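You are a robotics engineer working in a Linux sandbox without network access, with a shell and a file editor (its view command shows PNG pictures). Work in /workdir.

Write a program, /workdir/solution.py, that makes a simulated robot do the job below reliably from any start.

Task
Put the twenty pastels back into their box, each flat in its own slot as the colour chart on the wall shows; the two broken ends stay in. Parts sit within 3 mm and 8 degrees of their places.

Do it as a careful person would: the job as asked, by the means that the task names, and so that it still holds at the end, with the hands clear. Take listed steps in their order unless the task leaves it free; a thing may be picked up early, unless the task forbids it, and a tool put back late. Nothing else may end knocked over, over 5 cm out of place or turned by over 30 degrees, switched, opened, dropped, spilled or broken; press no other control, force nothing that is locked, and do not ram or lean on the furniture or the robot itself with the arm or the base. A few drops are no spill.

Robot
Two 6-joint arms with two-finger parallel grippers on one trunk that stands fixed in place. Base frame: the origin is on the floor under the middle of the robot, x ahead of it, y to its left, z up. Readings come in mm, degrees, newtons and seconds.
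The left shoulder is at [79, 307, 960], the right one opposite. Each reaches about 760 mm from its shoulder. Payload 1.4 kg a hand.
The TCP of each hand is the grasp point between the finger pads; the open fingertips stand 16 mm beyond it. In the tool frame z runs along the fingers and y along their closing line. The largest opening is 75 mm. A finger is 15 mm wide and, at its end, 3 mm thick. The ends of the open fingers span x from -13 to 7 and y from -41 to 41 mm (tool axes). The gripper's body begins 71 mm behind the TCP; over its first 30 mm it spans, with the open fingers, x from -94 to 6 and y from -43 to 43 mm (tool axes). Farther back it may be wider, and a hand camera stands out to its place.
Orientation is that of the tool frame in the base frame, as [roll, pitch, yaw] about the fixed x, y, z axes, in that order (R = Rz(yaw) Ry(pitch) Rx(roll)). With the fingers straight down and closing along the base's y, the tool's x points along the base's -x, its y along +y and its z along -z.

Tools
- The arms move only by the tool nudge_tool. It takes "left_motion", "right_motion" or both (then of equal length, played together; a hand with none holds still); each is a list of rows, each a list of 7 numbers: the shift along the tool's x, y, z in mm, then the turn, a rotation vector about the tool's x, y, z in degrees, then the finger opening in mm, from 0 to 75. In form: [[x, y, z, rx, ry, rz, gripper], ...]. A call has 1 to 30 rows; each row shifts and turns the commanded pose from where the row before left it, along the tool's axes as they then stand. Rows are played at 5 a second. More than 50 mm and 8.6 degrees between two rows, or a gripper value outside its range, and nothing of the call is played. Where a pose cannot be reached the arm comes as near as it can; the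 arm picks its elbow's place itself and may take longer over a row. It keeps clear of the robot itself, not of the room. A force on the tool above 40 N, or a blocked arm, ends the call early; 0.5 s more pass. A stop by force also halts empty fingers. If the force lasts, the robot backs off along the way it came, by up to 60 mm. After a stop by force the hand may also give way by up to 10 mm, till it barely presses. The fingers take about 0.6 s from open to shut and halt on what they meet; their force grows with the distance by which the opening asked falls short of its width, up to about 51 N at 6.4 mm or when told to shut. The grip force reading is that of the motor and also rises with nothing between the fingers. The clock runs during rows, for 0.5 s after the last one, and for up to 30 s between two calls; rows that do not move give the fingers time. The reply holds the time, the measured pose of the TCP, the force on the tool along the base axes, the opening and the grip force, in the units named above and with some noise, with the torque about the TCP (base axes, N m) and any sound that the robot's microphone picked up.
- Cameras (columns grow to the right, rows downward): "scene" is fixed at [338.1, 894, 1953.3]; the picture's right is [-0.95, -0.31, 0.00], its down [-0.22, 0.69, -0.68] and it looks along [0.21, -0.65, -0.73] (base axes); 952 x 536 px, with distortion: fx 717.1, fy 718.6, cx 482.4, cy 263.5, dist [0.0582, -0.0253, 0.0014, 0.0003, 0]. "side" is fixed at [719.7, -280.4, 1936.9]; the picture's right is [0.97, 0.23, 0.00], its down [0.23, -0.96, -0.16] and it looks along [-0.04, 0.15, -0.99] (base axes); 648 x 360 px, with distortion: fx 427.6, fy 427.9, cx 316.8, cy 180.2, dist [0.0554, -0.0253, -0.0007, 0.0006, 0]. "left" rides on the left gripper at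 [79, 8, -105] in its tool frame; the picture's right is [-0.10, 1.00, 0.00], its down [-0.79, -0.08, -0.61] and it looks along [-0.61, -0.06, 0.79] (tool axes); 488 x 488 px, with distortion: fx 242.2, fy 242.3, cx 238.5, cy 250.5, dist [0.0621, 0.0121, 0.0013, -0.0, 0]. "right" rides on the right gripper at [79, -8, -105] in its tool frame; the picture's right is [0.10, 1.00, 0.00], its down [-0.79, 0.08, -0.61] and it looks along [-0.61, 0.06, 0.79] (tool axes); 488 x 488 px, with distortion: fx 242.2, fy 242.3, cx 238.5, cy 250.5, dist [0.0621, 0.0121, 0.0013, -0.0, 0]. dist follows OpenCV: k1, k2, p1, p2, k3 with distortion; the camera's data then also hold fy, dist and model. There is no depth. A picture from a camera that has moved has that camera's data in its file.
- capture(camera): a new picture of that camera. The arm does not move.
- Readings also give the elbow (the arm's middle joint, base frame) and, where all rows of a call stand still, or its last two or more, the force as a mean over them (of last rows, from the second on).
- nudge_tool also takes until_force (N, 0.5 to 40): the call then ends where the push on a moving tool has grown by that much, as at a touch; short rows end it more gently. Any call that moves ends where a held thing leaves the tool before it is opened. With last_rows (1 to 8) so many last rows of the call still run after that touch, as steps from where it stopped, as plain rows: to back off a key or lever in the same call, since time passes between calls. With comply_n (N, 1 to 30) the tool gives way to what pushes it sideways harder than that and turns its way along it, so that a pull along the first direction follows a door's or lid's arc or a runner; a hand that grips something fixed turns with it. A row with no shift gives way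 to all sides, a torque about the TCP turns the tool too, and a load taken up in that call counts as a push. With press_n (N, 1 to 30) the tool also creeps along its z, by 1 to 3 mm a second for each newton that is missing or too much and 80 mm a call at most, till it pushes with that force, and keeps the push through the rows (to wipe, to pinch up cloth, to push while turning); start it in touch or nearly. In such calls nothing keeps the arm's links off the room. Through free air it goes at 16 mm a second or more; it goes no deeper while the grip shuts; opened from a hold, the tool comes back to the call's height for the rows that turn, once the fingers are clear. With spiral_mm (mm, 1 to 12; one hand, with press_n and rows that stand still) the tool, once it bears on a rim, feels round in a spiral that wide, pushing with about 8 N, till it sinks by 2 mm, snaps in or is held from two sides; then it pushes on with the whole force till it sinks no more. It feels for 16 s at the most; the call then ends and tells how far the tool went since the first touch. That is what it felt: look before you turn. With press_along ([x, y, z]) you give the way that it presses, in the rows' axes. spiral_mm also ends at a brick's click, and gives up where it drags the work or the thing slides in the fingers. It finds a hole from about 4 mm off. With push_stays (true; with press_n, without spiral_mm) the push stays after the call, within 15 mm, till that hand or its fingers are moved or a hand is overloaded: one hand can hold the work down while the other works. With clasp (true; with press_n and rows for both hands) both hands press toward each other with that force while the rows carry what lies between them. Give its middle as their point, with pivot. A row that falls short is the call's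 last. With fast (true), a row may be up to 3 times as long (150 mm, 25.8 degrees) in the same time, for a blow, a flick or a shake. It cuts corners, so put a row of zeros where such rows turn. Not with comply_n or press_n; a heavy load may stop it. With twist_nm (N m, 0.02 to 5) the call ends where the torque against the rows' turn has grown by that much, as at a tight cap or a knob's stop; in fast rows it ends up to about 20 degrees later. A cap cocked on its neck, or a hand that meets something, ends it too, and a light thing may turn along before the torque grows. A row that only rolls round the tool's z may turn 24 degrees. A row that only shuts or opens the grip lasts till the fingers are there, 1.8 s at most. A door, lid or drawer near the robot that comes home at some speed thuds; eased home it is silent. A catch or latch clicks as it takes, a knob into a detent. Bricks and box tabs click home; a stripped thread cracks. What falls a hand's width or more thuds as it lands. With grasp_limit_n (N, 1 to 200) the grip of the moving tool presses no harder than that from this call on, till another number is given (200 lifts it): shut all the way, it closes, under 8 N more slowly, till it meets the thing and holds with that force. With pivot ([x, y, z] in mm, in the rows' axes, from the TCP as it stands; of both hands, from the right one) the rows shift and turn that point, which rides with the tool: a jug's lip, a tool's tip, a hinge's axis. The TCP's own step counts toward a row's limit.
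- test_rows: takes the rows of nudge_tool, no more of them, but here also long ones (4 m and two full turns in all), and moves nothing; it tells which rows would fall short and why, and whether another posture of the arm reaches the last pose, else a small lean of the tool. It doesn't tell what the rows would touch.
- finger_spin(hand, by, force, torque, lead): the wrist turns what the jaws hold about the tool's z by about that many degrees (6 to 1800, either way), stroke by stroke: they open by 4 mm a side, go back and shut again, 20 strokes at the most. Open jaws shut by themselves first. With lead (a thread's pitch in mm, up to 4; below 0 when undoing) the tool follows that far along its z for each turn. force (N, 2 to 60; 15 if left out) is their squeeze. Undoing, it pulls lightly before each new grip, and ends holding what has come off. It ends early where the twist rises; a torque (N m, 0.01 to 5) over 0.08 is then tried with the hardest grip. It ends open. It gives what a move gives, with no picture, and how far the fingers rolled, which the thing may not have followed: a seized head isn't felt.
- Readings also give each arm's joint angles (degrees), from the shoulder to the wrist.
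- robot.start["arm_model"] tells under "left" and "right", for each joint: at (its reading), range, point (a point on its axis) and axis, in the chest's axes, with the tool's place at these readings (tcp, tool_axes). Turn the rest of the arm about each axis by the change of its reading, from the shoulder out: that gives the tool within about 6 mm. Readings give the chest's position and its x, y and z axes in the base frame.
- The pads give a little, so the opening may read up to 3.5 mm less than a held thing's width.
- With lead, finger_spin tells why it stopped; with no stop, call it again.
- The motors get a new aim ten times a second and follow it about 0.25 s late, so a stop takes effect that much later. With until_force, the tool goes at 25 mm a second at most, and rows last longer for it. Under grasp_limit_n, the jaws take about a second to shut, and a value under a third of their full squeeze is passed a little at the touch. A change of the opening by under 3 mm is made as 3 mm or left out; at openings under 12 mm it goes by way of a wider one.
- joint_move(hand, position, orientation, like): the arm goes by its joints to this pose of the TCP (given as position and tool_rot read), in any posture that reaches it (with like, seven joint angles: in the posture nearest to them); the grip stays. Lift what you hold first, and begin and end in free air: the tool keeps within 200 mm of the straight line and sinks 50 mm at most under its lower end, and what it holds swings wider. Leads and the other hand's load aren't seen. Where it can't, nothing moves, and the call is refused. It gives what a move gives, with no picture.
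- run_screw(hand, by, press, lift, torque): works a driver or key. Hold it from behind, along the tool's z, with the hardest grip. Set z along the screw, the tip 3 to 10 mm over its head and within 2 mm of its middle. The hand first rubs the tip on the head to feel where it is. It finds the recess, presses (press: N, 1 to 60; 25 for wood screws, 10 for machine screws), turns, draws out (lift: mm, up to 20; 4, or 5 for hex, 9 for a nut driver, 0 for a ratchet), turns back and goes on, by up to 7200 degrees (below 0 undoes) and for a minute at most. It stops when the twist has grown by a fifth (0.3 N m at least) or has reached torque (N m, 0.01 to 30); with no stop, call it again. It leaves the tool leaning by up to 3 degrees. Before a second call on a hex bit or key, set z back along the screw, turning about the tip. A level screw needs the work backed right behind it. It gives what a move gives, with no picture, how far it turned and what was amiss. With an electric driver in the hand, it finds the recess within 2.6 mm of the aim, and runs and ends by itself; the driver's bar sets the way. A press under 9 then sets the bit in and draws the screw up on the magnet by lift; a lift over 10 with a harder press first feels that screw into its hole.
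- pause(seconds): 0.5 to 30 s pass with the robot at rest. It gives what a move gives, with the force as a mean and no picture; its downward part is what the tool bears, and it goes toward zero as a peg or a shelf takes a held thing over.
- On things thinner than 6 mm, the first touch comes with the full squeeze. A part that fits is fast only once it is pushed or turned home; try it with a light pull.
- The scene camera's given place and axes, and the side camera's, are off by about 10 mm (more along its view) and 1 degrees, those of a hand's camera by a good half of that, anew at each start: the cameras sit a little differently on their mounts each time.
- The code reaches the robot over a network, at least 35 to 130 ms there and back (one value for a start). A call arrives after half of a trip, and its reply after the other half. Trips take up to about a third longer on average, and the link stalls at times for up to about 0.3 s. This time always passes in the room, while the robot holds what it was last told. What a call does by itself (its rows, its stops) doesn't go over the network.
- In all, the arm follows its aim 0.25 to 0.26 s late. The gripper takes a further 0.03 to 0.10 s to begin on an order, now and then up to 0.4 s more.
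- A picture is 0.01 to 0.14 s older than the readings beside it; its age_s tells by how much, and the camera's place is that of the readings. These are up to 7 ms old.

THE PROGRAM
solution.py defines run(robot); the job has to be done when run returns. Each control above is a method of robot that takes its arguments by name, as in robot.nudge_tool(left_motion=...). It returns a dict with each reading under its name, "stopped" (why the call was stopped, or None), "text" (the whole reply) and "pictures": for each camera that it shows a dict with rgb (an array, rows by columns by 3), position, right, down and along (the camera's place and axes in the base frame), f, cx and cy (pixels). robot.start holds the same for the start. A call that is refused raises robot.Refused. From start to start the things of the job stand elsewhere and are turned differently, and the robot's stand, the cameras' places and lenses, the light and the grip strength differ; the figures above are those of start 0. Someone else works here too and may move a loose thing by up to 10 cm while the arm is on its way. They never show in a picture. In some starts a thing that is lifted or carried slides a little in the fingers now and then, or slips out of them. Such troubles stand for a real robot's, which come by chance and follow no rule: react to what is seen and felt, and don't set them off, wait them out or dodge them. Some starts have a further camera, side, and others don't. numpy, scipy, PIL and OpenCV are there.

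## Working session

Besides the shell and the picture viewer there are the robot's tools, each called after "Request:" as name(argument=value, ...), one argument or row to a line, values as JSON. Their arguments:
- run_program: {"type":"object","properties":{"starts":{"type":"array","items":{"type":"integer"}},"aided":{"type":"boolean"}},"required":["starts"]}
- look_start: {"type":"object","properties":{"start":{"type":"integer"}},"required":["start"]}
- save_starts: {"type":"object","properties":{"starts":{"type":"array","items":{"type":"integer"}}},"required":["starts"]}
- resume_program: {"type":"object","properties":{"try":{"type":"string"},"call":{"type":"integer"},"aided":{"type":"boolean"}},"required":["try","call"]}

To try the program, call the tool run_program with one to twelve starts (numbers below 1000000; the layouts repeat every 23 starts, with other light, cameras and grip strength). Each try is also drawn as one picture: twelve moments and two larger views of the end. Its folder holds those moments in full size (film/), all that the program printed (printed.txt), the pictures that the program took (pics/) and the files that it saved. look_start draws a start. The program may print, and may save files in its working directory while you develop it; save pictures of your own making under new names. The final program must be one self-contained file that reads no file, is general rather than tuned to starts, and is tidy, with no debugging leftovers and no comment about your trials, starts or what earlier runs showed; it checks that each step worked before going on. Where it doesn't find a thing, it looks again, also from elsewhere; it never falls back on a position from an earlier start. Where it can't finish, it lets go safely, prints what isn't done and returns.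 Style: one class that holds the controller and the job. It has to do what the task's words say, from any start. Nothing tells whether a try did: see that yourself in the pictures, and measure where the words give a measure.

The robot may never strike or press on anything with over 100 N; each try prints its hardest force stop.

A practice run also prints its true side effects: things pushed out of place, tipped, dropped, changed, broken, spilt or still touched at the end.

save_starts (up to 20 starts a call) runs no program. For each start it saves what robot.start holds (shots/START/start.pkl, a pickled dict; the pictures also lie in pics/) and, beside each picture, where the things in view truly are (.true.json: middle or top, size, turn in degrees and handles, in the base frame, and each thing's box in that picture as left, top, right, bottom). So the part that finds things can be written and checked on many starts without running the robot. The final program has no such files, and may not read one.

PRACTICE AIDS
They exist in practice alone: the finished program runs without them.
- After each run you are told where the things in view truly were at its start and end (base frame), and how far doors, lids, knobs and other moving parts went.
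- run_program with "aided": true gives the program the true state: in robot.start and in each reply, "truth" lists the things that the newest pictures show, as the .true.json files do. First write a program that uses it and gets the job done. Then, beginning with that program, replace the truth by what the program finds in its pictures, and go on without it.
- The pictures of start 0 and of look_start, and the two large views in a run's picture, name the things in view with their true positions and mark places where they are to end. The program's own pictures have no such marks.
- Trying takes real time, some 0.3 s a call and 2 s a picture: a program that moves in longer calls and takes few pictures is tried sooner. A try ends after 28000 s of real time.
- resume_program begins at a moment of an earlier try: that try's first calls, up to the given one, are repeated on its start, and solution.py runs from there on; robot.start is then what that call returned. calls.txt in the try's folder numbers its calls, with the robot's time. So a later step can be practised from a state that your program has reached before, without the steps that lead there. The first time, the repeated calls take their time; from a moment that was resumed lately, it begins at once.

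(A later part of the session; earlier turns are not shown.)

View /workdir/v/a.png

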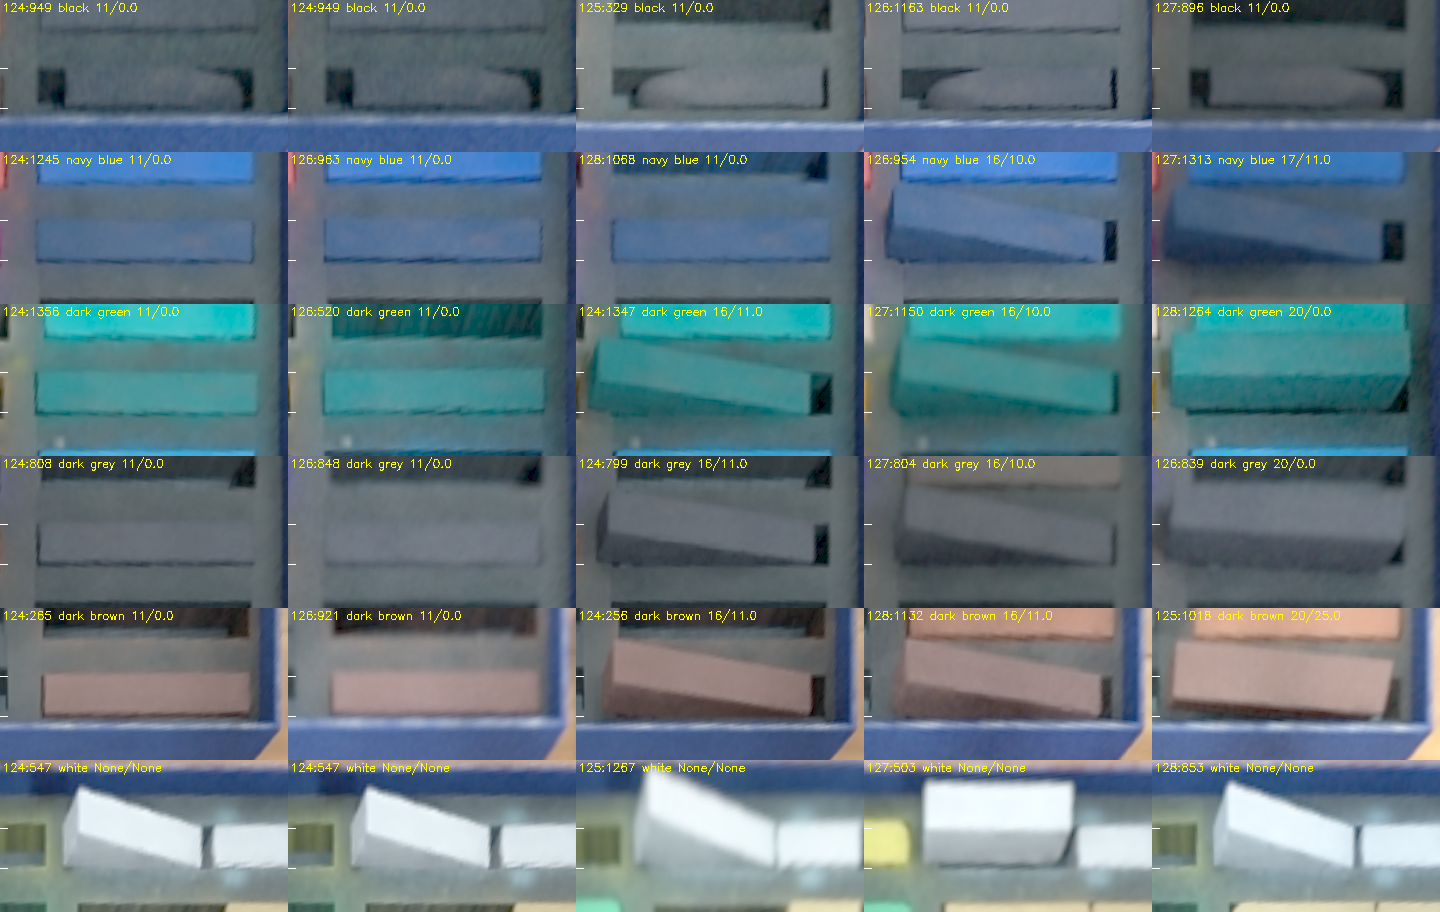

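```bash
cd /workdir && ls && wc -l p*.py consts.py && cat p0_head.py consts.py p1_arm.py
```

```text
consts.py
dev.py
e1.py
e2.py
e3.py
exp_base.py
free.pkl
harness.py
kin.py
mk.py
old
p0_head.py
p1_arm.py
p2_calib.py
p3_pastel.py
p4_box.py
p5_move.py
p6_plan.py
p7_act.py
p8_job.py
past.pkl
pics
pr.sh
runs
sfm.py
sfm17.pkl
shots
solution.py
start0
states.pkl
summ.py
t1.py
t10.py
t11.py
t12.py
t13.py
t14.py
t15.py
t16.py
t17.py
t18.py
t19.py
t2.py
t20.py
t21.py
t22.py
t23.py
t24.py
t25.py
t26.py
t27.py
t28.py
t29.py
t3.py
t30.py
t31.py
t32.py
t33.py
t34.py
t35.py
t36.py
t37.py
t38.py
t39.py
t4.py
t40.py
t41.py
t42.py
t43.py
t44.py
t45.py
t46.py
t47.py
t48.py
t49.py
t5.py
t50.py
t51.py
t52.py
t53.py
t54.py
t55.py
t56.py
t57.py
t6.py
t60.py
t61.py
t62.py
t63.py
t64.py
t65.py
t66.py
t67.py
t7.py
t70.py
t71.py
t72.py
t73.py
t74.py
t75.py
t76.py
t77.py
t78.py
t79.py
t8.py
t80.py
t81.py
t82.py
t83.py
t84.py
t85.py
t86.py
t87.py
t88.py
t89.py
t9.py
t90.py
t91.py
t92.py
t93.py
t94.py
t95.py
t96.py
v
x1.py
x10.py
x11.py
x2.py
x3.py
x4.py
x5.py
x6.py
x7.py
x8.py
x9.py
   99 p0_head.py
  107 p1_arm.py
  163 p2_calib.py
  154 p3_pastel.py
  139 p4_box.py
  152 p5_move.py
  167 p6_plan.py
  280 p7_act.py
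  123 p8_job.py
   68 consts.py
 1452 total
"""Put twenty pastels back into their box, each into the slot that the colour chart gives it."""
from itertools import product
from types import SimpleNamespace as Record

import cv2
import numpy as np
from scipy.ndimage import distance_transform_edt, gaussian_filter1d, map_coordinates, maximum_filter1d
from scipy.optimize import linear_sum_assignment
from scipy.spatial.transform import Rotation

HANDS = ('left', 'right')
JOINTS = [0, 1, 3, 4, 5, 6]     # the readings that belong to real joints
TABLE = 760.0                   # the calibration makes this the height of the table top
DOWN = np.diag([-1.0, 1.0, -1.0])


def turn(vector):
    return cv2.Rodrigues(np.asarray(vector, float))[0]


def turn_of(matrix):
    return Rotation.from_matrix(matrix).as_rotvec()


def frame(rotation=np.eye(3), position=(0, 0, 0)):
    result = np.eye(4)
    result[:3, :3], result[:3, 3] = rotation, position
    return result


def twist(values):
    """Frame from a shift in mm and a rotation vector in degrees."""
    return frame(turn(np.radians(values[3:])), values[:3])


def flat(x, y, yaw, z=TABLE):
    return twist([x, y, z, 0, 0, yaw])


def raised(pose, rise):
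    return frame(position=(0, 0, rise)) @ pose


def height_of(pose):
    return pose[2, 3] - TABLE


def yaw_of(pose):
    return np.degrees(np.arctan2(pose[1, 0], pose[0, 0]))


def flattened(pose):
    return flat(*pose[:2, 3], yaw_of(pose))


def apply(pose, points):
    return np.asarray(points, float) @ pose[:3, :3].T + pose[:3, 3]


def apart(a, b):
    return np.hypot(*(a[:2, 3] - b[:2, 3]))


def inverse(pose):
    return frame(pose[:3, :3].T, -pose[:3, :3].T @ pose[:3, 3])


def tool_pose(position, yaw, lean=0.0, roll=0.0):
    """Fingers down; at yaw 0 the camera is on the robot's side and a lean points the fingers away from it."""
    return frame(Rotation.from_euler('ZYX', [yaw, -lean, roll], degrees=True).as_matrix() @ DOWN, position)


def fit(residuals, x, scale, rounds, steps=1e-3):
    """Gauss-Newton; residuals(x) gives the data's misfit, weighted against outliers, and the priors' misfit."""
    x = np.array(x, float)
    for width in np.broadcast_to(scale, rounds):
        data, prior = residuals(x)
        now = np.r_[data, prior]
        slope = np.array([(np.concatenate(residuals(x + step)) - now) / steps for step in steps * np.eye(len(x))])
        weight = np.r_[1 / (1 + (data / width) ** 2), np.ones(len(prior))]
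        x -= np.linalg.solve((slope * weight) @ slope.T, (slope * weight) @ now)
    return x


class Mishap(Exception):
    """A step didn't work out."""


class PastelJob:
    def __init__(self, robot):
        self.robot = robot
        self.arms = [self.make_arm(hand) for hand in HANDS]
        self.pastels = [Record(index=k, name=name, colour=np.array(colour), length=length, worn=name == 'black',
                               size=min(slot_length - 1.4, length + 5), slot=np.array([x, y]), slot_length=slot_length,
                               pose=None, last=None, misses=[], entered=False, home=False, tries=0, fumbles=0)
                        for k, (name, colour, length, x, y, slot_length) in enumerate(CHART)]
        self.home = self.box = self.work = self.grid = self.room = None
        self.busy, self.box_lost = self.arms[0], False

GAMMA = 2.2

# The hand. Its frame here is that of the TCP moved to the ends of the fingers.
TIP = 16.0
TIP_SPAN = 78.0                 # between the middles of the open fingertips
TIP_CORNER = (6.3, 0, -2.7)     # the place between the fingertips' corners that the hand's camera sees
FINGER = np.array([[(7, 0, 0), (-6, 0, 0), (7, 3, 0), (-6, 3, 0), (9, 0, -30), (8, 7, -30), (-27, 0, -30), (-27, 7, -30)],
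                   [(9, 0, -30), (8, 7, -30), (-27, 0, -30), (-27, 7, -30), (11, 0, -85), (6, 27, -66), (6, 27, -85),
                    (-55, 0, -66)]], float)

# The arm's errors: its foot's pose, joint offsets, sag, backlash and the camera's pose on the hand.
ERROR_SPREAD = np.r_[8, 8, 6, 1, 1, 1.5, 2, 2, 3, 3, 3, 0.5, 0.5, 0.4, [0.06] * 6, [0.4] * 3, [0.6] * 3]
ERROR_MEAN = np.r_[0, 0, 0, 0, -0.5, 0, [0] * 5, 0.5, 0, 0.5, 0.2, 0.06, 0, 0.05, 0.07, 0.07, [0] * 6]
VIEW_SPREAD = np.array([1.2, 1.2, 0.3, 0.25, 0.25, 0.6])

STRAIGHT_ELBOW = 28.0           # the elbow is kept bent beyond this reading
LAG = np.array([0.38, 1.2, 0.95, 0.95, 0.68, 0.62])     # degrees by which friction stops each joint short of its aim
STIFFNESS = np.array([1400, 1400, 1400, 175, 175, 175])     # N mm a degree
CARRY = 60.0                    # height of the fingertips on the way across the table
WOOD = np.array([0.39, 0.56])

# Poses for looking over the table, for the right arm: bearing, distance, height, yaw from the bearing, lean, roll.
SURVEY = [(-16, 400, 124, 100, -10, 0), (-16, 490, 124, 100, 0, 0), (32, 490, 124, 100, -10, 0),
          (32, 400, 124, 100, -10, 0), (24, 450, 124, 50, 0, 0), (22, 568, 106, 0, 30, 0),
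          (32, 450, 124, -100, -10, 0), (28, 460, 44, -70, 0, 12), (0, 400, 124, -100, -10, 0),
          (8, 400, 124, -50, -10, 0), (-8, 400, 124, -50, -10, 0), (14, 440, 44, 10, 0, 0)]
REST = (-30, 300, 175, 0, 0, 0)

# The box: x runs to its far end, y to its left.
BOX = np.array([101.9, 63.8])   # half of its length and of its width
RIM, FOAM, FLOOR, SLOT_WIDTH = 22.0, 15.7, 6.0, 10.8

EDGE_STEP = 0.25
BOX_SPREAD = np.array([8, 8, 1.2, 0.6, 0.6, 8])

SIDE, DIAGONAL = 10.0, 14.1
HUE_SCALE = np.diag([1 / 0.11, 1 / 0.2])
# The chart, column by column from the back: name, tones against the wood, length, and the slot's x, y and length.
CHART = [
    ('yellow', (-0.39, 0.32, 0.32), 54, 88.2, 30.5, 55.3),
    ('light green', (-1.48, -0.20, 0.05), 52, 68.6, 29.9, 54.8),
    ('teal', (-2.70, -0.60, -0.33), 50, 49.3, 29.9, 53.5),
    ('dark green', (-1.65, -0.61, -0.53), 53, 30.5, 28.9, 56.3),
    ('sky blue', (-2.29, -1.03, -0.25), 52, 10.8, 29.0, 55.0),
    ('royal blue', (-1.46, -1.43, -0.38), 51, -8.9, 28.6, 54.6),
    ('navy blue', (-0.84, -1.04, -0.52), 51, -28.8, 28.6, 55.2),
    ('umber', (-0.37, -0.54, -0.41), 51, -48.3, 29.1, 54.5),
    ('dark grey', (-0.52, -0.69, -0.59), 51, -67.6, 28.3, 54.9),
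    ('black', (-0.51, -0.69, -0.74), 41, -87.0, 27.7, 54.8),
    ('white', (-0.49, -0.60, 0.70), 34, 87.5, -21.8, 35.4),
    ('ochre', (-0.28, -0.14, 0.40), 34, 68.2, -23.6, 37.8),
    ('peach', (-0.29, -0.41, 0.60), 53, 48.9, -32.2, 54.5),
    ('light orange', (-0.06, 0.65, 0.13), 52, 29.4, -33.2, 53.7),
    ('dark orange', (0.24, 0.13, 0.09), 52, 9.4, -33.1, 53.8),
    ('red', (0.74, -0.53, -0.02), 52, -10.4, -33.0, 54.5),
    ('magenta', (0.49, -1.32, 0.19), 51, -29.9, -33.6, 52.5),
    ('violet', (-0.21, -1.45, -0.01), 51, -49.0, -33.9, 52.2),
    ('sienna', (0.12, -0.29, -0.11), 49, -69.1, -33.8, 51.8),
    ('dark brown', (-0.08, -0.50, -0.34), 49, -88.9, -33.6, 52.1),
]

BITE = 4.3                      # how far a held pastel stands out below the fingertips
SQUEEZE = 3.3                   # the fingers are asked to shut this much beyond a pastel's width; much more crushes it
GENTLE = 27.0                   # a grip that reads more newtons than this is made anew
LEANS = (0, 8, -8, 15, -15, 22, 28)
DROP = 9.0                      # a pastel enters its slot with its outer end this much lower,
BACK = 6.5                      # and this far from the slot's end
BEHIND = 16.0                   # the fingers that shove it home start this far from the slot's other end
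    # ------------------------------------------------------------------ kinematics

    def make_arm(self, hand):
        start = self.robot.start
        model = start['arm_model'][hand]
        axes, origin = np.array(start['chest axes']).T, np.array(start['chest position'])
        axis = np.array(model['axis'])[JOINTS] @ axes.T
        arm = Record(hand=hand, side=1 if hand == 'left' else -1, at=np.array(model['at'])[JOINTS],
                     limits=np.array(model['range'], float)[JOINTS],
                     point=np.array(model['point'])[JOINTS] @ axes.T + origin,
                     axis=axis / np.linalg.norm(axis, axis=1)[:, None],
                     tool=frame(Rotation.from_matrix(axes @ np.array(model['tool_axes']).T).as_matrix(),
                                axes @ np.array(model['tcp']) + origin),
                     errors=ERROR_MEAN, opening=75.0)
        picture = start['pictures'][hand]
        arm.mount = inverse(self.read_pose(arm, start)) @ self.picture_pose(picture)
        arm.eye = frame(position=(0, 0, -TIP)) @ arm.mount
        arm.focal = np.array([picture['f'], picture.get('fy', picture['f'])])
        arm.centre = np.array([picture['cx'], picture['cy']])
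        arm.size = picture['rgb'].shape[:2]
        arm.dist = np.array(picture.get('dist', np.zeros(5)), float)
        arm.q = arm.aim = self.read_joints(arm, start)
        arm.slack, arm.lag, arm.wood, arm.held, arm.offsets = np.zeros(6), LAG, WOOD, None, []
        tool, points, axes = self.chain(arm, np.array([0, 0, 90, 90, 90, 0]))
        wrist = np.r_[points[5, :2], points[4, 2]]
        arm.wrist = apply(inverse(tool), wrist)
        arm.links = np.diff([*points[:4], wrist], axis=0)[:, [0, 2]]
        arm.signs = np.sign([axes[0, 2], 1, 1, 1, axes[4, 0], axes[5, 2]])
        return arm

    @staticmethod
    def read_pose(arm, reply):
        return frame(Rotation.from_euler('xyz', reply[arm.hand + '_tool_rot'], degrees=True).as_matrix(),
                     reply[arm.hand + '_position'])

    @staticmethod
    def picture_pose(picture):
        axes = np.array([picture[name] for name in ('right', 'down', 'along')]).T
        return frame(Rotation.from_matrix(axes).as_matrix(), picture['position'])

    def read_joints(self, arm, reply):
        return self.refine_joints(arm, np.array(reply[arm.hand + '_joint angles'])[JOINTS], self.read_pose(arm, reply))

    def refine_joints(self, arm, coarse, pose):
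        """Joint angles made to agree with a pose reading, which has finer steps."""
        end, points, axes = self.chain(arm, coarse)
        slope = self.jacobian(end, points, axes)
        return coarse + np.linalg.solve(slope.T @ slope + 0.05 * np.eye(6), slope.T @ self.gap(end, pose))

    @staticmethod
    def chain(arm, q):
        """The tool's pose as the motors read it, with a point on each joint's axis and that axis."""
        rotation, shift, points, axes = np.eye(3), np.zeros(3), [], []
        for point, axis, angle in zip(arm.point, arm.axis, np.radians(q - arm.at)):
            points.append(rotation @ point + shift)
            axes.append(rotation @ axis)
            rotation = rotation @ turn(axis * angle)
            shift = points[-1] - rotation @ point
        return frame(rotation, shift) @ arm.tool, np.array(points), np.array(axes)

    @staticmethod
    def jacobian(end, points, axes):
        return np.radians(np.vstack([np.cross(axes, end[:3, 3] - points).T, 200 * axes.T]))

    @staticmethod
    def gap(pose, goal):
        return np.r_[goal[:3, 3] - pose[:3, 3], 200 * turn_of(goal[:3, :3] @ pose[:3, :3].T)]

    def tip_pose(self, arm, q, slack=np.zeros(6), errors=None):
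        """Where the point between the fingertips truly is: the readings corrected for offsets, sag and backlash."""
        base, offsets, sag, backlash, _ = np.split(arm.errors if errors is None else errors, [6, 11, 14, 20])
        shoulder, elbow, wrist = np.sin(np.radians(np.cumsum(q[1:4])))
        load = np.array([0.55 * shoulder + 0.35 * elbow + 0.1 * wrist, 0.75 * elbow + 0.25 * wrist, wrist])
        true = q + np.r_[0, offsets] + np.r_[0, sag * load, 0, 0] + backlash * slack
        foot = frame(position=arm.point[0])
        return foot @ twist(base) @ inverse(foot) @ self.chain(arm, true)[0] @ frame(position=(0, 0, TIP))

    def camera_pose(self, arm, q, slack=np.zeros(6), errors=None):
        errors = arm.errors if errors is None else errors
        return self.tip_pose(arm, q, slack, errors) @ twist(errors[20:]) @ arm.eye

    @staticmethod
    def ideal_joints(arm, tool):
        """Joint angles for a pose of the TCP, elbow up, or those that stretch the arm toward it."""
        x, y, z = apply(tool, arm.wrist) - arm.point[0]
        bearing = np.arctan2(y, x)
        pitch, roll, spin = Rotation.from_matrix(turn((0, 0, -bearing)) @ tool[:3, :3] @ DOWN).as_euler('YXZ')
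        shoulder, upper, fore, hand = arm.links
        reach = np.array([np.hypot(x, y), z]) - shoulder - hand[1] * np.array([np.sin(pitch), np.cos(pitch)])
        a, b, c = np.linalg.norm([upper, fore, reach], axis=1)
        bend = np.arccos(np.clip((c * c - a * a - b * b) / (2 * a * b), -1, 1))
        first = np.arctan2(*reach) - np.arctan2(b * np.sin(bend), a + b * np.cos(bend))
        second = bend - np.arctan2(*fore)
        return np.degrees([bearing, first, second, pitch - first - second, roll, spin]) * arm.signs + (0, 0, 90, 90, 90, 0)

    def nearest_joints(self, arm, tip, slack=np.zeros(6)):
        tool = tip @ frame(position=(0, 0, -TIP))
        for _ in range(3):
            q = self.ideal_joints(arm, tool)
            tool = self.chain(arm, q)[0] @ inverse(self.tip_pose(arm, q, slack)) @ tip
        return self.ideal_joints(arm, tool)

    def ease(self, arm, tip):
        """How many degrees the joints have to spare at this pose of the fingertips; below zero it is out of reach."""
        q = self.nearest_joints(arm, tip)
        return min(*(q - arm.limits[:, 0] - 3), *(arm.limits[:, 1] - 3 - q), (q[2] - STRAIGHT_ELBOW) / 2)
```

```bash
cd /workdir && cat p5_move.py p6_plan.py
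```

```text
    # ------------------------------------------------------------------ moving

    def note(self, arm, reply):
        """Take over what a move's reply says about this arm."""
        arm.q = self.read_joints(arm, reply)
        arm.slack = np.where(np.abs(arm.q - arm.aim) > 0.15, np.tanh((arm.q - arm.aim) / 0.3), arm.slack)
        arm.width, arm.grip = reply[arm.hand + '_gripper_width'], reply[arm.hand + '_gripper_force']
        arm.tip = self.tip_pose(arm, arm.q, arm.slack)

    def jump(self, arm, q):
        """Go by the joints; afterwards the robot's aim is known for certain."""
        arm.aim, pose = q, self.chain(arm, q)[0]
        self.note(arm, self.robot.joint_move(hand=arm.hand, position=pose[:3, 3].tolist(), like=np.insert(q, 2, 0).tolist(),
                                             orientation=Rotation.from_matrix(pose[:3, :3]).as_euler('xyz', True).tolist()))

    def play(self, arm, aims, opening=None, **options):
        """Send joint aims as rows. If the robot breaks off, the hand is raised and Mishap tells of it."""
        rows, openings = [], np.broadcast_to(arm.opening if opening is None else opening, len(aims)).astype(float).tolist()
        for aim, arm.opening in zip(np.clip(aims, arm.limits[:, 0] + 0.7, arm.limits[:, 1] - 0.7), openings):
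            step = inverse(self.chain(arm, arm.aim)[0]) @ self.chain(arm, aim)[0]
            shift, spin = step[:3, 3], turn_of(step[:3, :3])
            count = int(max(np.linalg.norm(shift) / 48, np.degrees(np.linalg.norm(spin)) / 8.4)) + 1
            rows += [[*np.round(np.r_[shift @ turn(spin * k / count), np.degrees(spin)] / count, 4).tolist(), arm.opening]
                     for k in range(count)]
            arm.aim = aim
        for first in range(0, len(rows), 30):
            reply = self.robot.nudge_tool(**{arm.hand + '_motion': rows[first:first + 30]}, **options)
            self.note(arm, reply)
            trouble = reply['stopped'] or next((name for name in reply if 'out of reach' in name), None)
            if trouble:
                arm.lost = arm.tip[:3, 3]
                self.jump(arm, self.nearest_joints(arm, raised(arm.tip, max(CARRY - height_of(arm.tip), 0))))
                raise Mishap(f'the {arm.hand} arm was stopped: {trouble}')

    def way(self, arm, start, goal, pace=5.0):
        """Aims from one set of joint angles to another, with the fingertips' height changing evenly."""
        count = int((np.abs(goal - start) / (0.8, 1, 1, 1.2, 1.2, 1.6)).max() / pace) + 1
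        low, high = (self.tip_pose(arm, q)[2, 3] for q in (start, goal))
        aims = []
        for part in np.arange(1, count) / count:
            tip = self.tip_pose(arm, start + part * (goal - start))
            aims.append(self.nearest_joints(arm, raised(tip, low + part * (high - low) - tip[2, 3])))
        return aims + [goal]

    def route(self, arm, goal):
        """Aims that take the hand up to the carrying height, across, and down to these joint angles."""
        stops = [arm.aim]
        for q in (arm.aim, goal):
            tip = self.tip_pose(arm, q)
            if height_of(tip) < CARRY - 5:
                stops.append(self.nearest_joints(arm, raised(tip, CARRY - height_of(tip))))
        stops.append(goal)
        return [aim for a, b in zip(stops, stops[1:]) for aim in self.way(arm, a, b)]

    def travel(self, arm, tip, opening=None):
        q = self.nearest_joints(arm, tip)
        aims = self.route(arm, q)
        self.play(arm, aims[:-1] + [q + arm.lag * np.sign(q - ([arm.aim] + aims)[-2])], opening)
        self.jump(arm, arm.aim)

    def settle(self, arm, tip, free=True):
        """Go the last bit to a pose: each joint takes a run-up and is aimed beyond its goal by what friction keeps back."""
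        change = self.nearest_joints(arm, tip) - arm.q
        short = np.abs(change) < 1
        way = np.sign(np.where(short, 0.05 - self.jacobian(*self.chain(arm, arm.q))[2], change))
        q = self.nearest_joints(arm, tip, -0.8 * way)
        start = np.where(short, q - way, arm.q)
        back = [start - way * arm.lag * short] * 2
        parts = np.minimum(np.linspace(0, 1, 6)[:, None] * (2.5, 1, 1, 1, 2.5, 2.5), 1)
        self.play(arm, back + list(start + parts * (q - start) + way * arm.lag) + [q + way * arm.lag])
        if free:
            arm.lag = np.clip(arm.lag + 0.2 * np.clip((q - arm.q) * way, -0.6, 0.6), 0.5 * LAG, 1.7 * LAG)

    def push(self, arm, tips, force=0.0):
        """Lead the hand through these poses, with the joints' friction made up for; at the last it presses down."""
        aims, last, way = [], arm.q, np.zeros(6)
        for tip in tips:
            q = self.nearest_joints(arm, tip, arm.slack)
            way, last = np.clip(way + (q - last) / 0.2, -1, 1), q
            aims.append(q + arm.lag * way)
        end, points, axes = self.chain(arm, last)
        down = -self.jacobian(end @ frame(position=(0, 0, TIP)), points, axes)[2]
        self.play(arm, aims + [aims[-1] + part * np.degrees(force * down) / STIFFNESS for part in (0.5, 1)])

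    def rise(self, arm, height, opening=None):
        q = self.nearest_joints(arm, raised(arm.tip, height - height_of(arm.tip)))
        lag = arm.lag * np.clip((q - arm.q) / 0.5, -1, 1)
        self.play(arm, [aim + lag for aim in self.way(arm, arm.q, q, 1.5) + [q]], opening)

    def fingers(self, arm, *openings):
        """Let the arm rest where it is, and then move the fingers through these openings."""
        if np.abs(arm.aim - arm.q).max() > 0.15:
            self.play(arm, [arm.q] * 2)
        self.play(arm, [arm.aim] * len(openings), openings)

    @staticmethod
    def around(arm, bearing, distance, height, yaw, lean, roll):
        """A pose given from the arm's foot, mirrored for the left arm."""
        angle = np.radians(-arm.side * bearing)
        place = arm.point[0, :2] + distance * np.array([np.cos(angle), np.sin(angle)])
        return tool_pose((*place, TABLE + height), -arm.side * (bearing + yaw), lean, -arm.side * roll)

    def look(self, arm):
        picture = self.robot.capture(camera=arm.hand)['pictures'][arm.hand]
        q = self.refine_joints(arm, arm.q, self.picture_pose(picture) @ inverse(arm.mount))
        arm.q, arm.tip = q, self.tip_pose(arm, q, arm.slack)
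        return Record(arm=arm, q=q, slack=arm.slack, rgb=np.asarray(picture['rgb']), tones=None, tip=arm.tip,
                      pose=self.camera_pose(arm, q, arm.slack), clear=self.clear_mask(arm, arm.width))

    def use(self, arm):
        """Get the other arm out of this one's way."""
        self.busy = arm
        for other in self.arms:
            if other is not arm and apart(other.tip, self.around(other, *REST)) > 40:
                self.travel(other, self.around(other, *REST))

    def sweep(self, arm):
        self.use(arm)
        views = []
        for pose in SURVEY:
            self.travel(arm, self.around(arm, *pose), 75)
            views.append(self.look(arm))
        return views

    def survey(self):
        """Look over the table with both hands, and calibrate the arms and their cameras from the pictures."""
        views = []
        for arm in self.arms:
            self.jump(arm, self.nearest_joints(arm, self.around(arm, *REST)))
        for arm in self.arms:
            own = self.sweep(arm)
            self.find_fingers(arm, own)
            for view in own:
                view.pose, view.clear = self.camera_pose(arm, view.q, view.slack), self.clear_mask(arm, 75)
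            arm.wood = np.median([self.wood_tone(view)[:2] for view in own], 0)
            views += own
        views = self.calibrate(views)
        for arm in self.arms:
            arm.tip = self.tip_pose(arm, arm.q, arm.slack)
        return views

    def watch(self, place, yaw=0):
        """A picture of this place of the table from the nearer arm, with the hand turned by that angle."""
        arm = min(self.arms, key=lambda arm: np.hypot(*(place[:2] - arm.point[0, :2])))
        x, y = place[:2] - arm.point[0, :2]
        bearing, distance = -arm.side * np.degrees(np.arctan2(y, x)), np.hypot(x, y)
        poses = [self.around(arm, bearing, max(distance - short, 300), 105, yaw, lean, 0)
                 for short in range(0, 600, 25) for lean in ((0, 10, 20, 30) if yaw == 0 else (0,))]
        self.use(arm)
        self.travel(arm, next((pose for pose in poses if self.ease(arm, pose) > 1), poses[-1]), 75)
        return self.look(arm)

    # ------------------------------------------------------------------ planning

    def map_table(self, views):
        """Note for each place how far it is from the table's edge and from the things that are not of the job."""
        tones, seen, self.grid = self.table_map(views, TABLE)
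        free = seen & (np.abs(tones[..., :2]) < (0.25, 0.38)).all(2)
        free |= self.box_distance(self.box, self.grid) < 12
        for pastel in self.pastels:
            if pastel.pose is not None:
                free |= self.pastel_distance(pastel, self.grid) < 10
        free = cv2.morphologyEx(np.uint8(free), cv2.MORPH_CLOSE, np.ones((4, 4)))
        self.room = 4 * (distance_transform_edt(free) - distance_transform_edt(1 - free))

    def table_room(self, points):
        return map_coordinates(self.room, ((points[..., :2] - self.grid[0, 0, :2]) / 4).T, order=1).T

    @staticmethod
    def box_distance(box, points):
        return (np.abs(apply(inverse(box), points)[..., :2]) - BOX).max(-1)

    @staticmethod
    def pastel_distance(pastel, points):
        local = apply(inverse(pastel.pose), points)
        return np.hypot(np.maximum(np.abs(local[..., 0]) - pastel.length / 2 + 3, 0), local[..., 1]) - SIDE / 2

    def loose_room(self, points, pastel, boxes):
        """How far points are from the other pastels on the table and from the box at these poses."""
        return np.min([self.box_distance(box, points) for box in boxes]
                      + [self.pastel_distance(other, points) for other in self.pastels
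                         if other is not pastel and other.pose is not None and not other.home], 0)

    @staticmethod
    def grasp_pose(pose, grasp):
        height = TABLE + (BITE if height_of(pose) < SIDE else FOAM)
        height += 6 * abs(np.sin(np.radians(grasp.lean)))
        return tool_pose((*pose[:2, 3], height), yaw_of(pose) + grasp.turn, grasp.lean, grasp.roll)

    def grasp_ease(self, pose, grasp):
        tip = self.grasp_pose(pose, grasp)
        ease = self.ease(grasp.arm, raised(tip, 25))
        return ease if ease < 0 else min(ease, self.ease(grasp.arm, tip))

    def grasp_opening(self, pastel, grasp):
        """The opening that leaves the fingers most room around the pastel, and that room."""
        tip = self.grasp_pose(pastel.pose, grasp)
        width = pastel.length + 3 if grasp.turn % 180 else SIDE
        if height_of(pastel.pose) > SIDE:
            return width + 11, -5.0 * bool(grasp.turn % 180)
        options = []
        for play in (10, 8, 6, 4):
            points = apply(tip, [(x, side * (width / 2 + play + 4), 0) for x in (-12, 0, 10) for side in (-1, 1)])
            options.append((min(play, self.loose_room(points, pastel, [self.box]).min()), min(width + 2 * play, 75)))
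        return max(options)[::-1]

    @staticmethod
    def make_entry(pastel, yaw):
        """The pose in the box in which a pastel's outer end, tilted down, is about to enter its slot."""
        outward = np.sign(pastel.slot[1])
        back = (pastel.slot_length - pastel.size) / 2 if pastel.worn else BACK
        point = np.r_[pastel.slot + (0, outward * (pastel.slot_length / 2 - back)), FOAM]
        return Record(point=point, pose=frame(turn((-outward * DROP / pastel.size, 0, 0)), point)
                      @ flat(0, -outward * pastel.size / 2, yaw, SIDE / 2))

    def find_entry(self, box, pastel, arm, lean, least=0):
        """How this arm can best bring the pastel into its slot, holding it with that lean; None if it can't."""
        centre = flat(0, 0, 0, TABLE + SIDE / 2)
        hold = inverse(self.grasp_pose(centre, Record(turn=0, lean=lean, roll=0))) @ centre
        entries = [self.make_entry(pastel, yaw) for yaw in (90, -90)]
        for entry in entries:
            entry.merit = min(8, *(self.ease(arm, raised(box @ entry.pose @ inverse(hold), rise)) for rise in (16, -10)))
        return max((entry for entry in entries if entry.merit > least), key=lambda entry: entry.merit, default=None)

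    @staticmethod
    def slot_pose(pastel, along, lean):
        """The pose in the box of shut fingers that stand on the foam in line with a slot, this far out from its inner end."""
        x, y = pastel.slot + (min(lean / 5, 3), np.sign(pastel.slot[1]) * (along - pastel.slot_length / 2))
        return tool_pose((x, y, FOAM + 6.5 * np.sin(np.radians(lean))), 0, lean)

    def find_shover(self, pastel):
        """The arm, and its lean, that best reaches the foam around this pastel's slot."""
        options = []
        for arm, lean in product(self.arms, range(15, 42, 5)):
            ease = min(self.ease(arm, self.box @ raised(self.slot_pose(pastel, along, lean), rise))
                       for along, rise in product((-BEHIND, 11), (25, -6)))
            options.append((100 * min(ease, 0) + min(ease, 5) - 0.5 * lean + 6 * (arm is self.busy), arm, lean))
        return max(options, key=lambda option: option[0])[1:]

    def placers(self, box, pastel):
        """For each arm that reaches the pastel's slot, the grasp with the least lean that does."""
        leans = [next((lean for lean in LEANS if self.find_entry(box, pastel, arm, lean)), None) for arm in self.arms]
        return [Record(arm=arm, turn=0, lean=lean, roll=0) for arm, lean in zip(self.arms, leans) if lean is not None]

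    def plan_work(self):
        """Choose where the box has to be drawn for the arms to reach all of its slots."""
        outline = np.array([(x * BOX[0], y * BOX[1], 0) for x in np.linspace(-1, 1, 9) for y in (-1, 1)])
        options = []
        for slant in (0, -0.09, 0.09, -0.18, 0.18):
            poses = []
            for distance in range(0, 400, 8):
                pose = self.home @ flat(-distance, slant * distance, 0, 0)
                room = self.table_room(apply(pose, outline if slant else outline[:2] * (1, 0.6, 1)))
                if distance > 30 and room.min() < 1:
                    break
                poses.append((distance, pose))
            for distance, pose in poses[::-4][:3]:
                self.work = pose
                lean = max(min((abs(grasp.lean) for grasp in self.placers(pose, self.pastels[k])), default=90) for k in (0, 10))
                options.append((lean + 50 * abs(slant) + 0.02 * distance, pose))
        self.work = min(options, key=lambda option: option[0])[1]

    def lane(self):
        """Poses of the box on its way to where it is filled."""
        return [frame(self.work[:3, :3], place) for place in np.linspace(self.box[:3, 3], self.work[:3, 3], 12)]

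    def plan_placing(self, pastel):
        """A grasp by which the pastel can go straight into its slot, or None."""
        options = []
        for lean in LEANS if height_of(pastel.pose) < SIDE else ():
            for arm, turn in product(self.arms, (0, 180)):
                grasp = Record(arm=arm, turn=turn, lean=lean, roll=0)
                ease = self.grasp_ease(pastel.pose, grasp)
                entry = (ease > 2 * pastel.fumbles and self.grasp_opening(pastel, grasp)[1] > 1
                         and self.find_entry(self.box, pastel, arm, lean))
                if entry:
                    options.append((min(ease, 6) + entry.merit - 0.4 * abs(lean) + (arm is self.busy), grasp))
        return max(options, key=lambda option: option[0], default=(0, None))[1]

    def find_spot(self, pastel, grasp, placer):
        """A free pose on the table where the one grasp can lay the pastel and the other take it, or None."""
        places = self.grid[::4, ::4].reshape(-1, 3)
        far = np.max([np.hypot(*(places - arm.point[0])[:, :2].T) for arm in (grasp.arm, placer.arm)], 0)
        usable = (self.table_room(places) > 25) & (far < 620)
        places, far, boxes, spots = places[usable], far[usable], self.lane(), []
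        for yaw in range(0, 180, 30):
            points = places[:, None] + apply(flat(0, 0, yaw, 0), [(x, 0, 0) for x in (-25, -12, 0, 12, 25)])
            room = np.minimum(self.loose_room(points, pastel, boxes), self.table_room(points) - 10).min(1)
            cost = np.abs(far - 400) + 0.2 * np.hypot(*(places - self.work[:3, 3])[:, :2].T) - 12 * np.minimum(room, 32)
            spots += [(cost[k], flat(*places[k, :2], yaw, TABLE + SIDE / 2)) for k in np.nonzero(room > 22)[0]]
        level = Record(arm=grasp.arm, turn=grasp.turn, lean=grasp.lean, roll=0)
        for _, spot in sorted(spots, key=lambda option: option[0])[:300]:
            poses = (spot, spot @ flat(0, 0, 180, 0))
            if any(self.grasp_ease(pose, placer) > 3 for pose in poses):
                for pose in poses:
                    if self.grasp_ease(pose, level) > 2:
                        return pose
        return None

    def plan_ferrying(self, pastel):
        """A grasp, and a free spot where it can lay the pastel, if possible for an arm that reaches its slot."""
        grasps = []
        for arm, turn, lean, roll in product(self.arms, (0, 180, 90, 270), (0, 14, 26, 38, -14, -26), (0, 10, -10)):
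            grasp = Record(arm=arm, turn=turn, lean=lean, roll=roll)
            ease = self.grasp_ease(pastel.pose, grasp)
            if ease > 0:
                room = self.grasp_opening(pastel, grasp)[1]
                grasps.append((abs(lean) + 1.5 * abs(roll) + 20 * bool(turn % 180) - 8 * min(room, 5)
                               - (2 + 3 * pastel.fumbles) * min(ease, 6), grasp))
        placers = self.placers(self.lane()[-1], pastel)
        options = [(cost + 0.7 * abs(placer.lean) + 6 * (placer.arm is not grasp.arm), grasp, placer)
                   for cost, grasp in sorted(grasps, key=lambda option: option[0])[:5] for placer in placers]
        options += [(cost + 100, grasp, Record(arm=grasp.arm, turn=0, lean=0, roll=0)) for cost, grasp in grasps]
        for _, grasp, placer in sorted(options, key=lambda option: option[0])[:14]:
            spot = self.find_spot(pastel, grasp, placer)
            if spot is not None:
                return grasp, spot
        raise Mishap(f'there is no way to fetch the {pastel.name} pastel')
```

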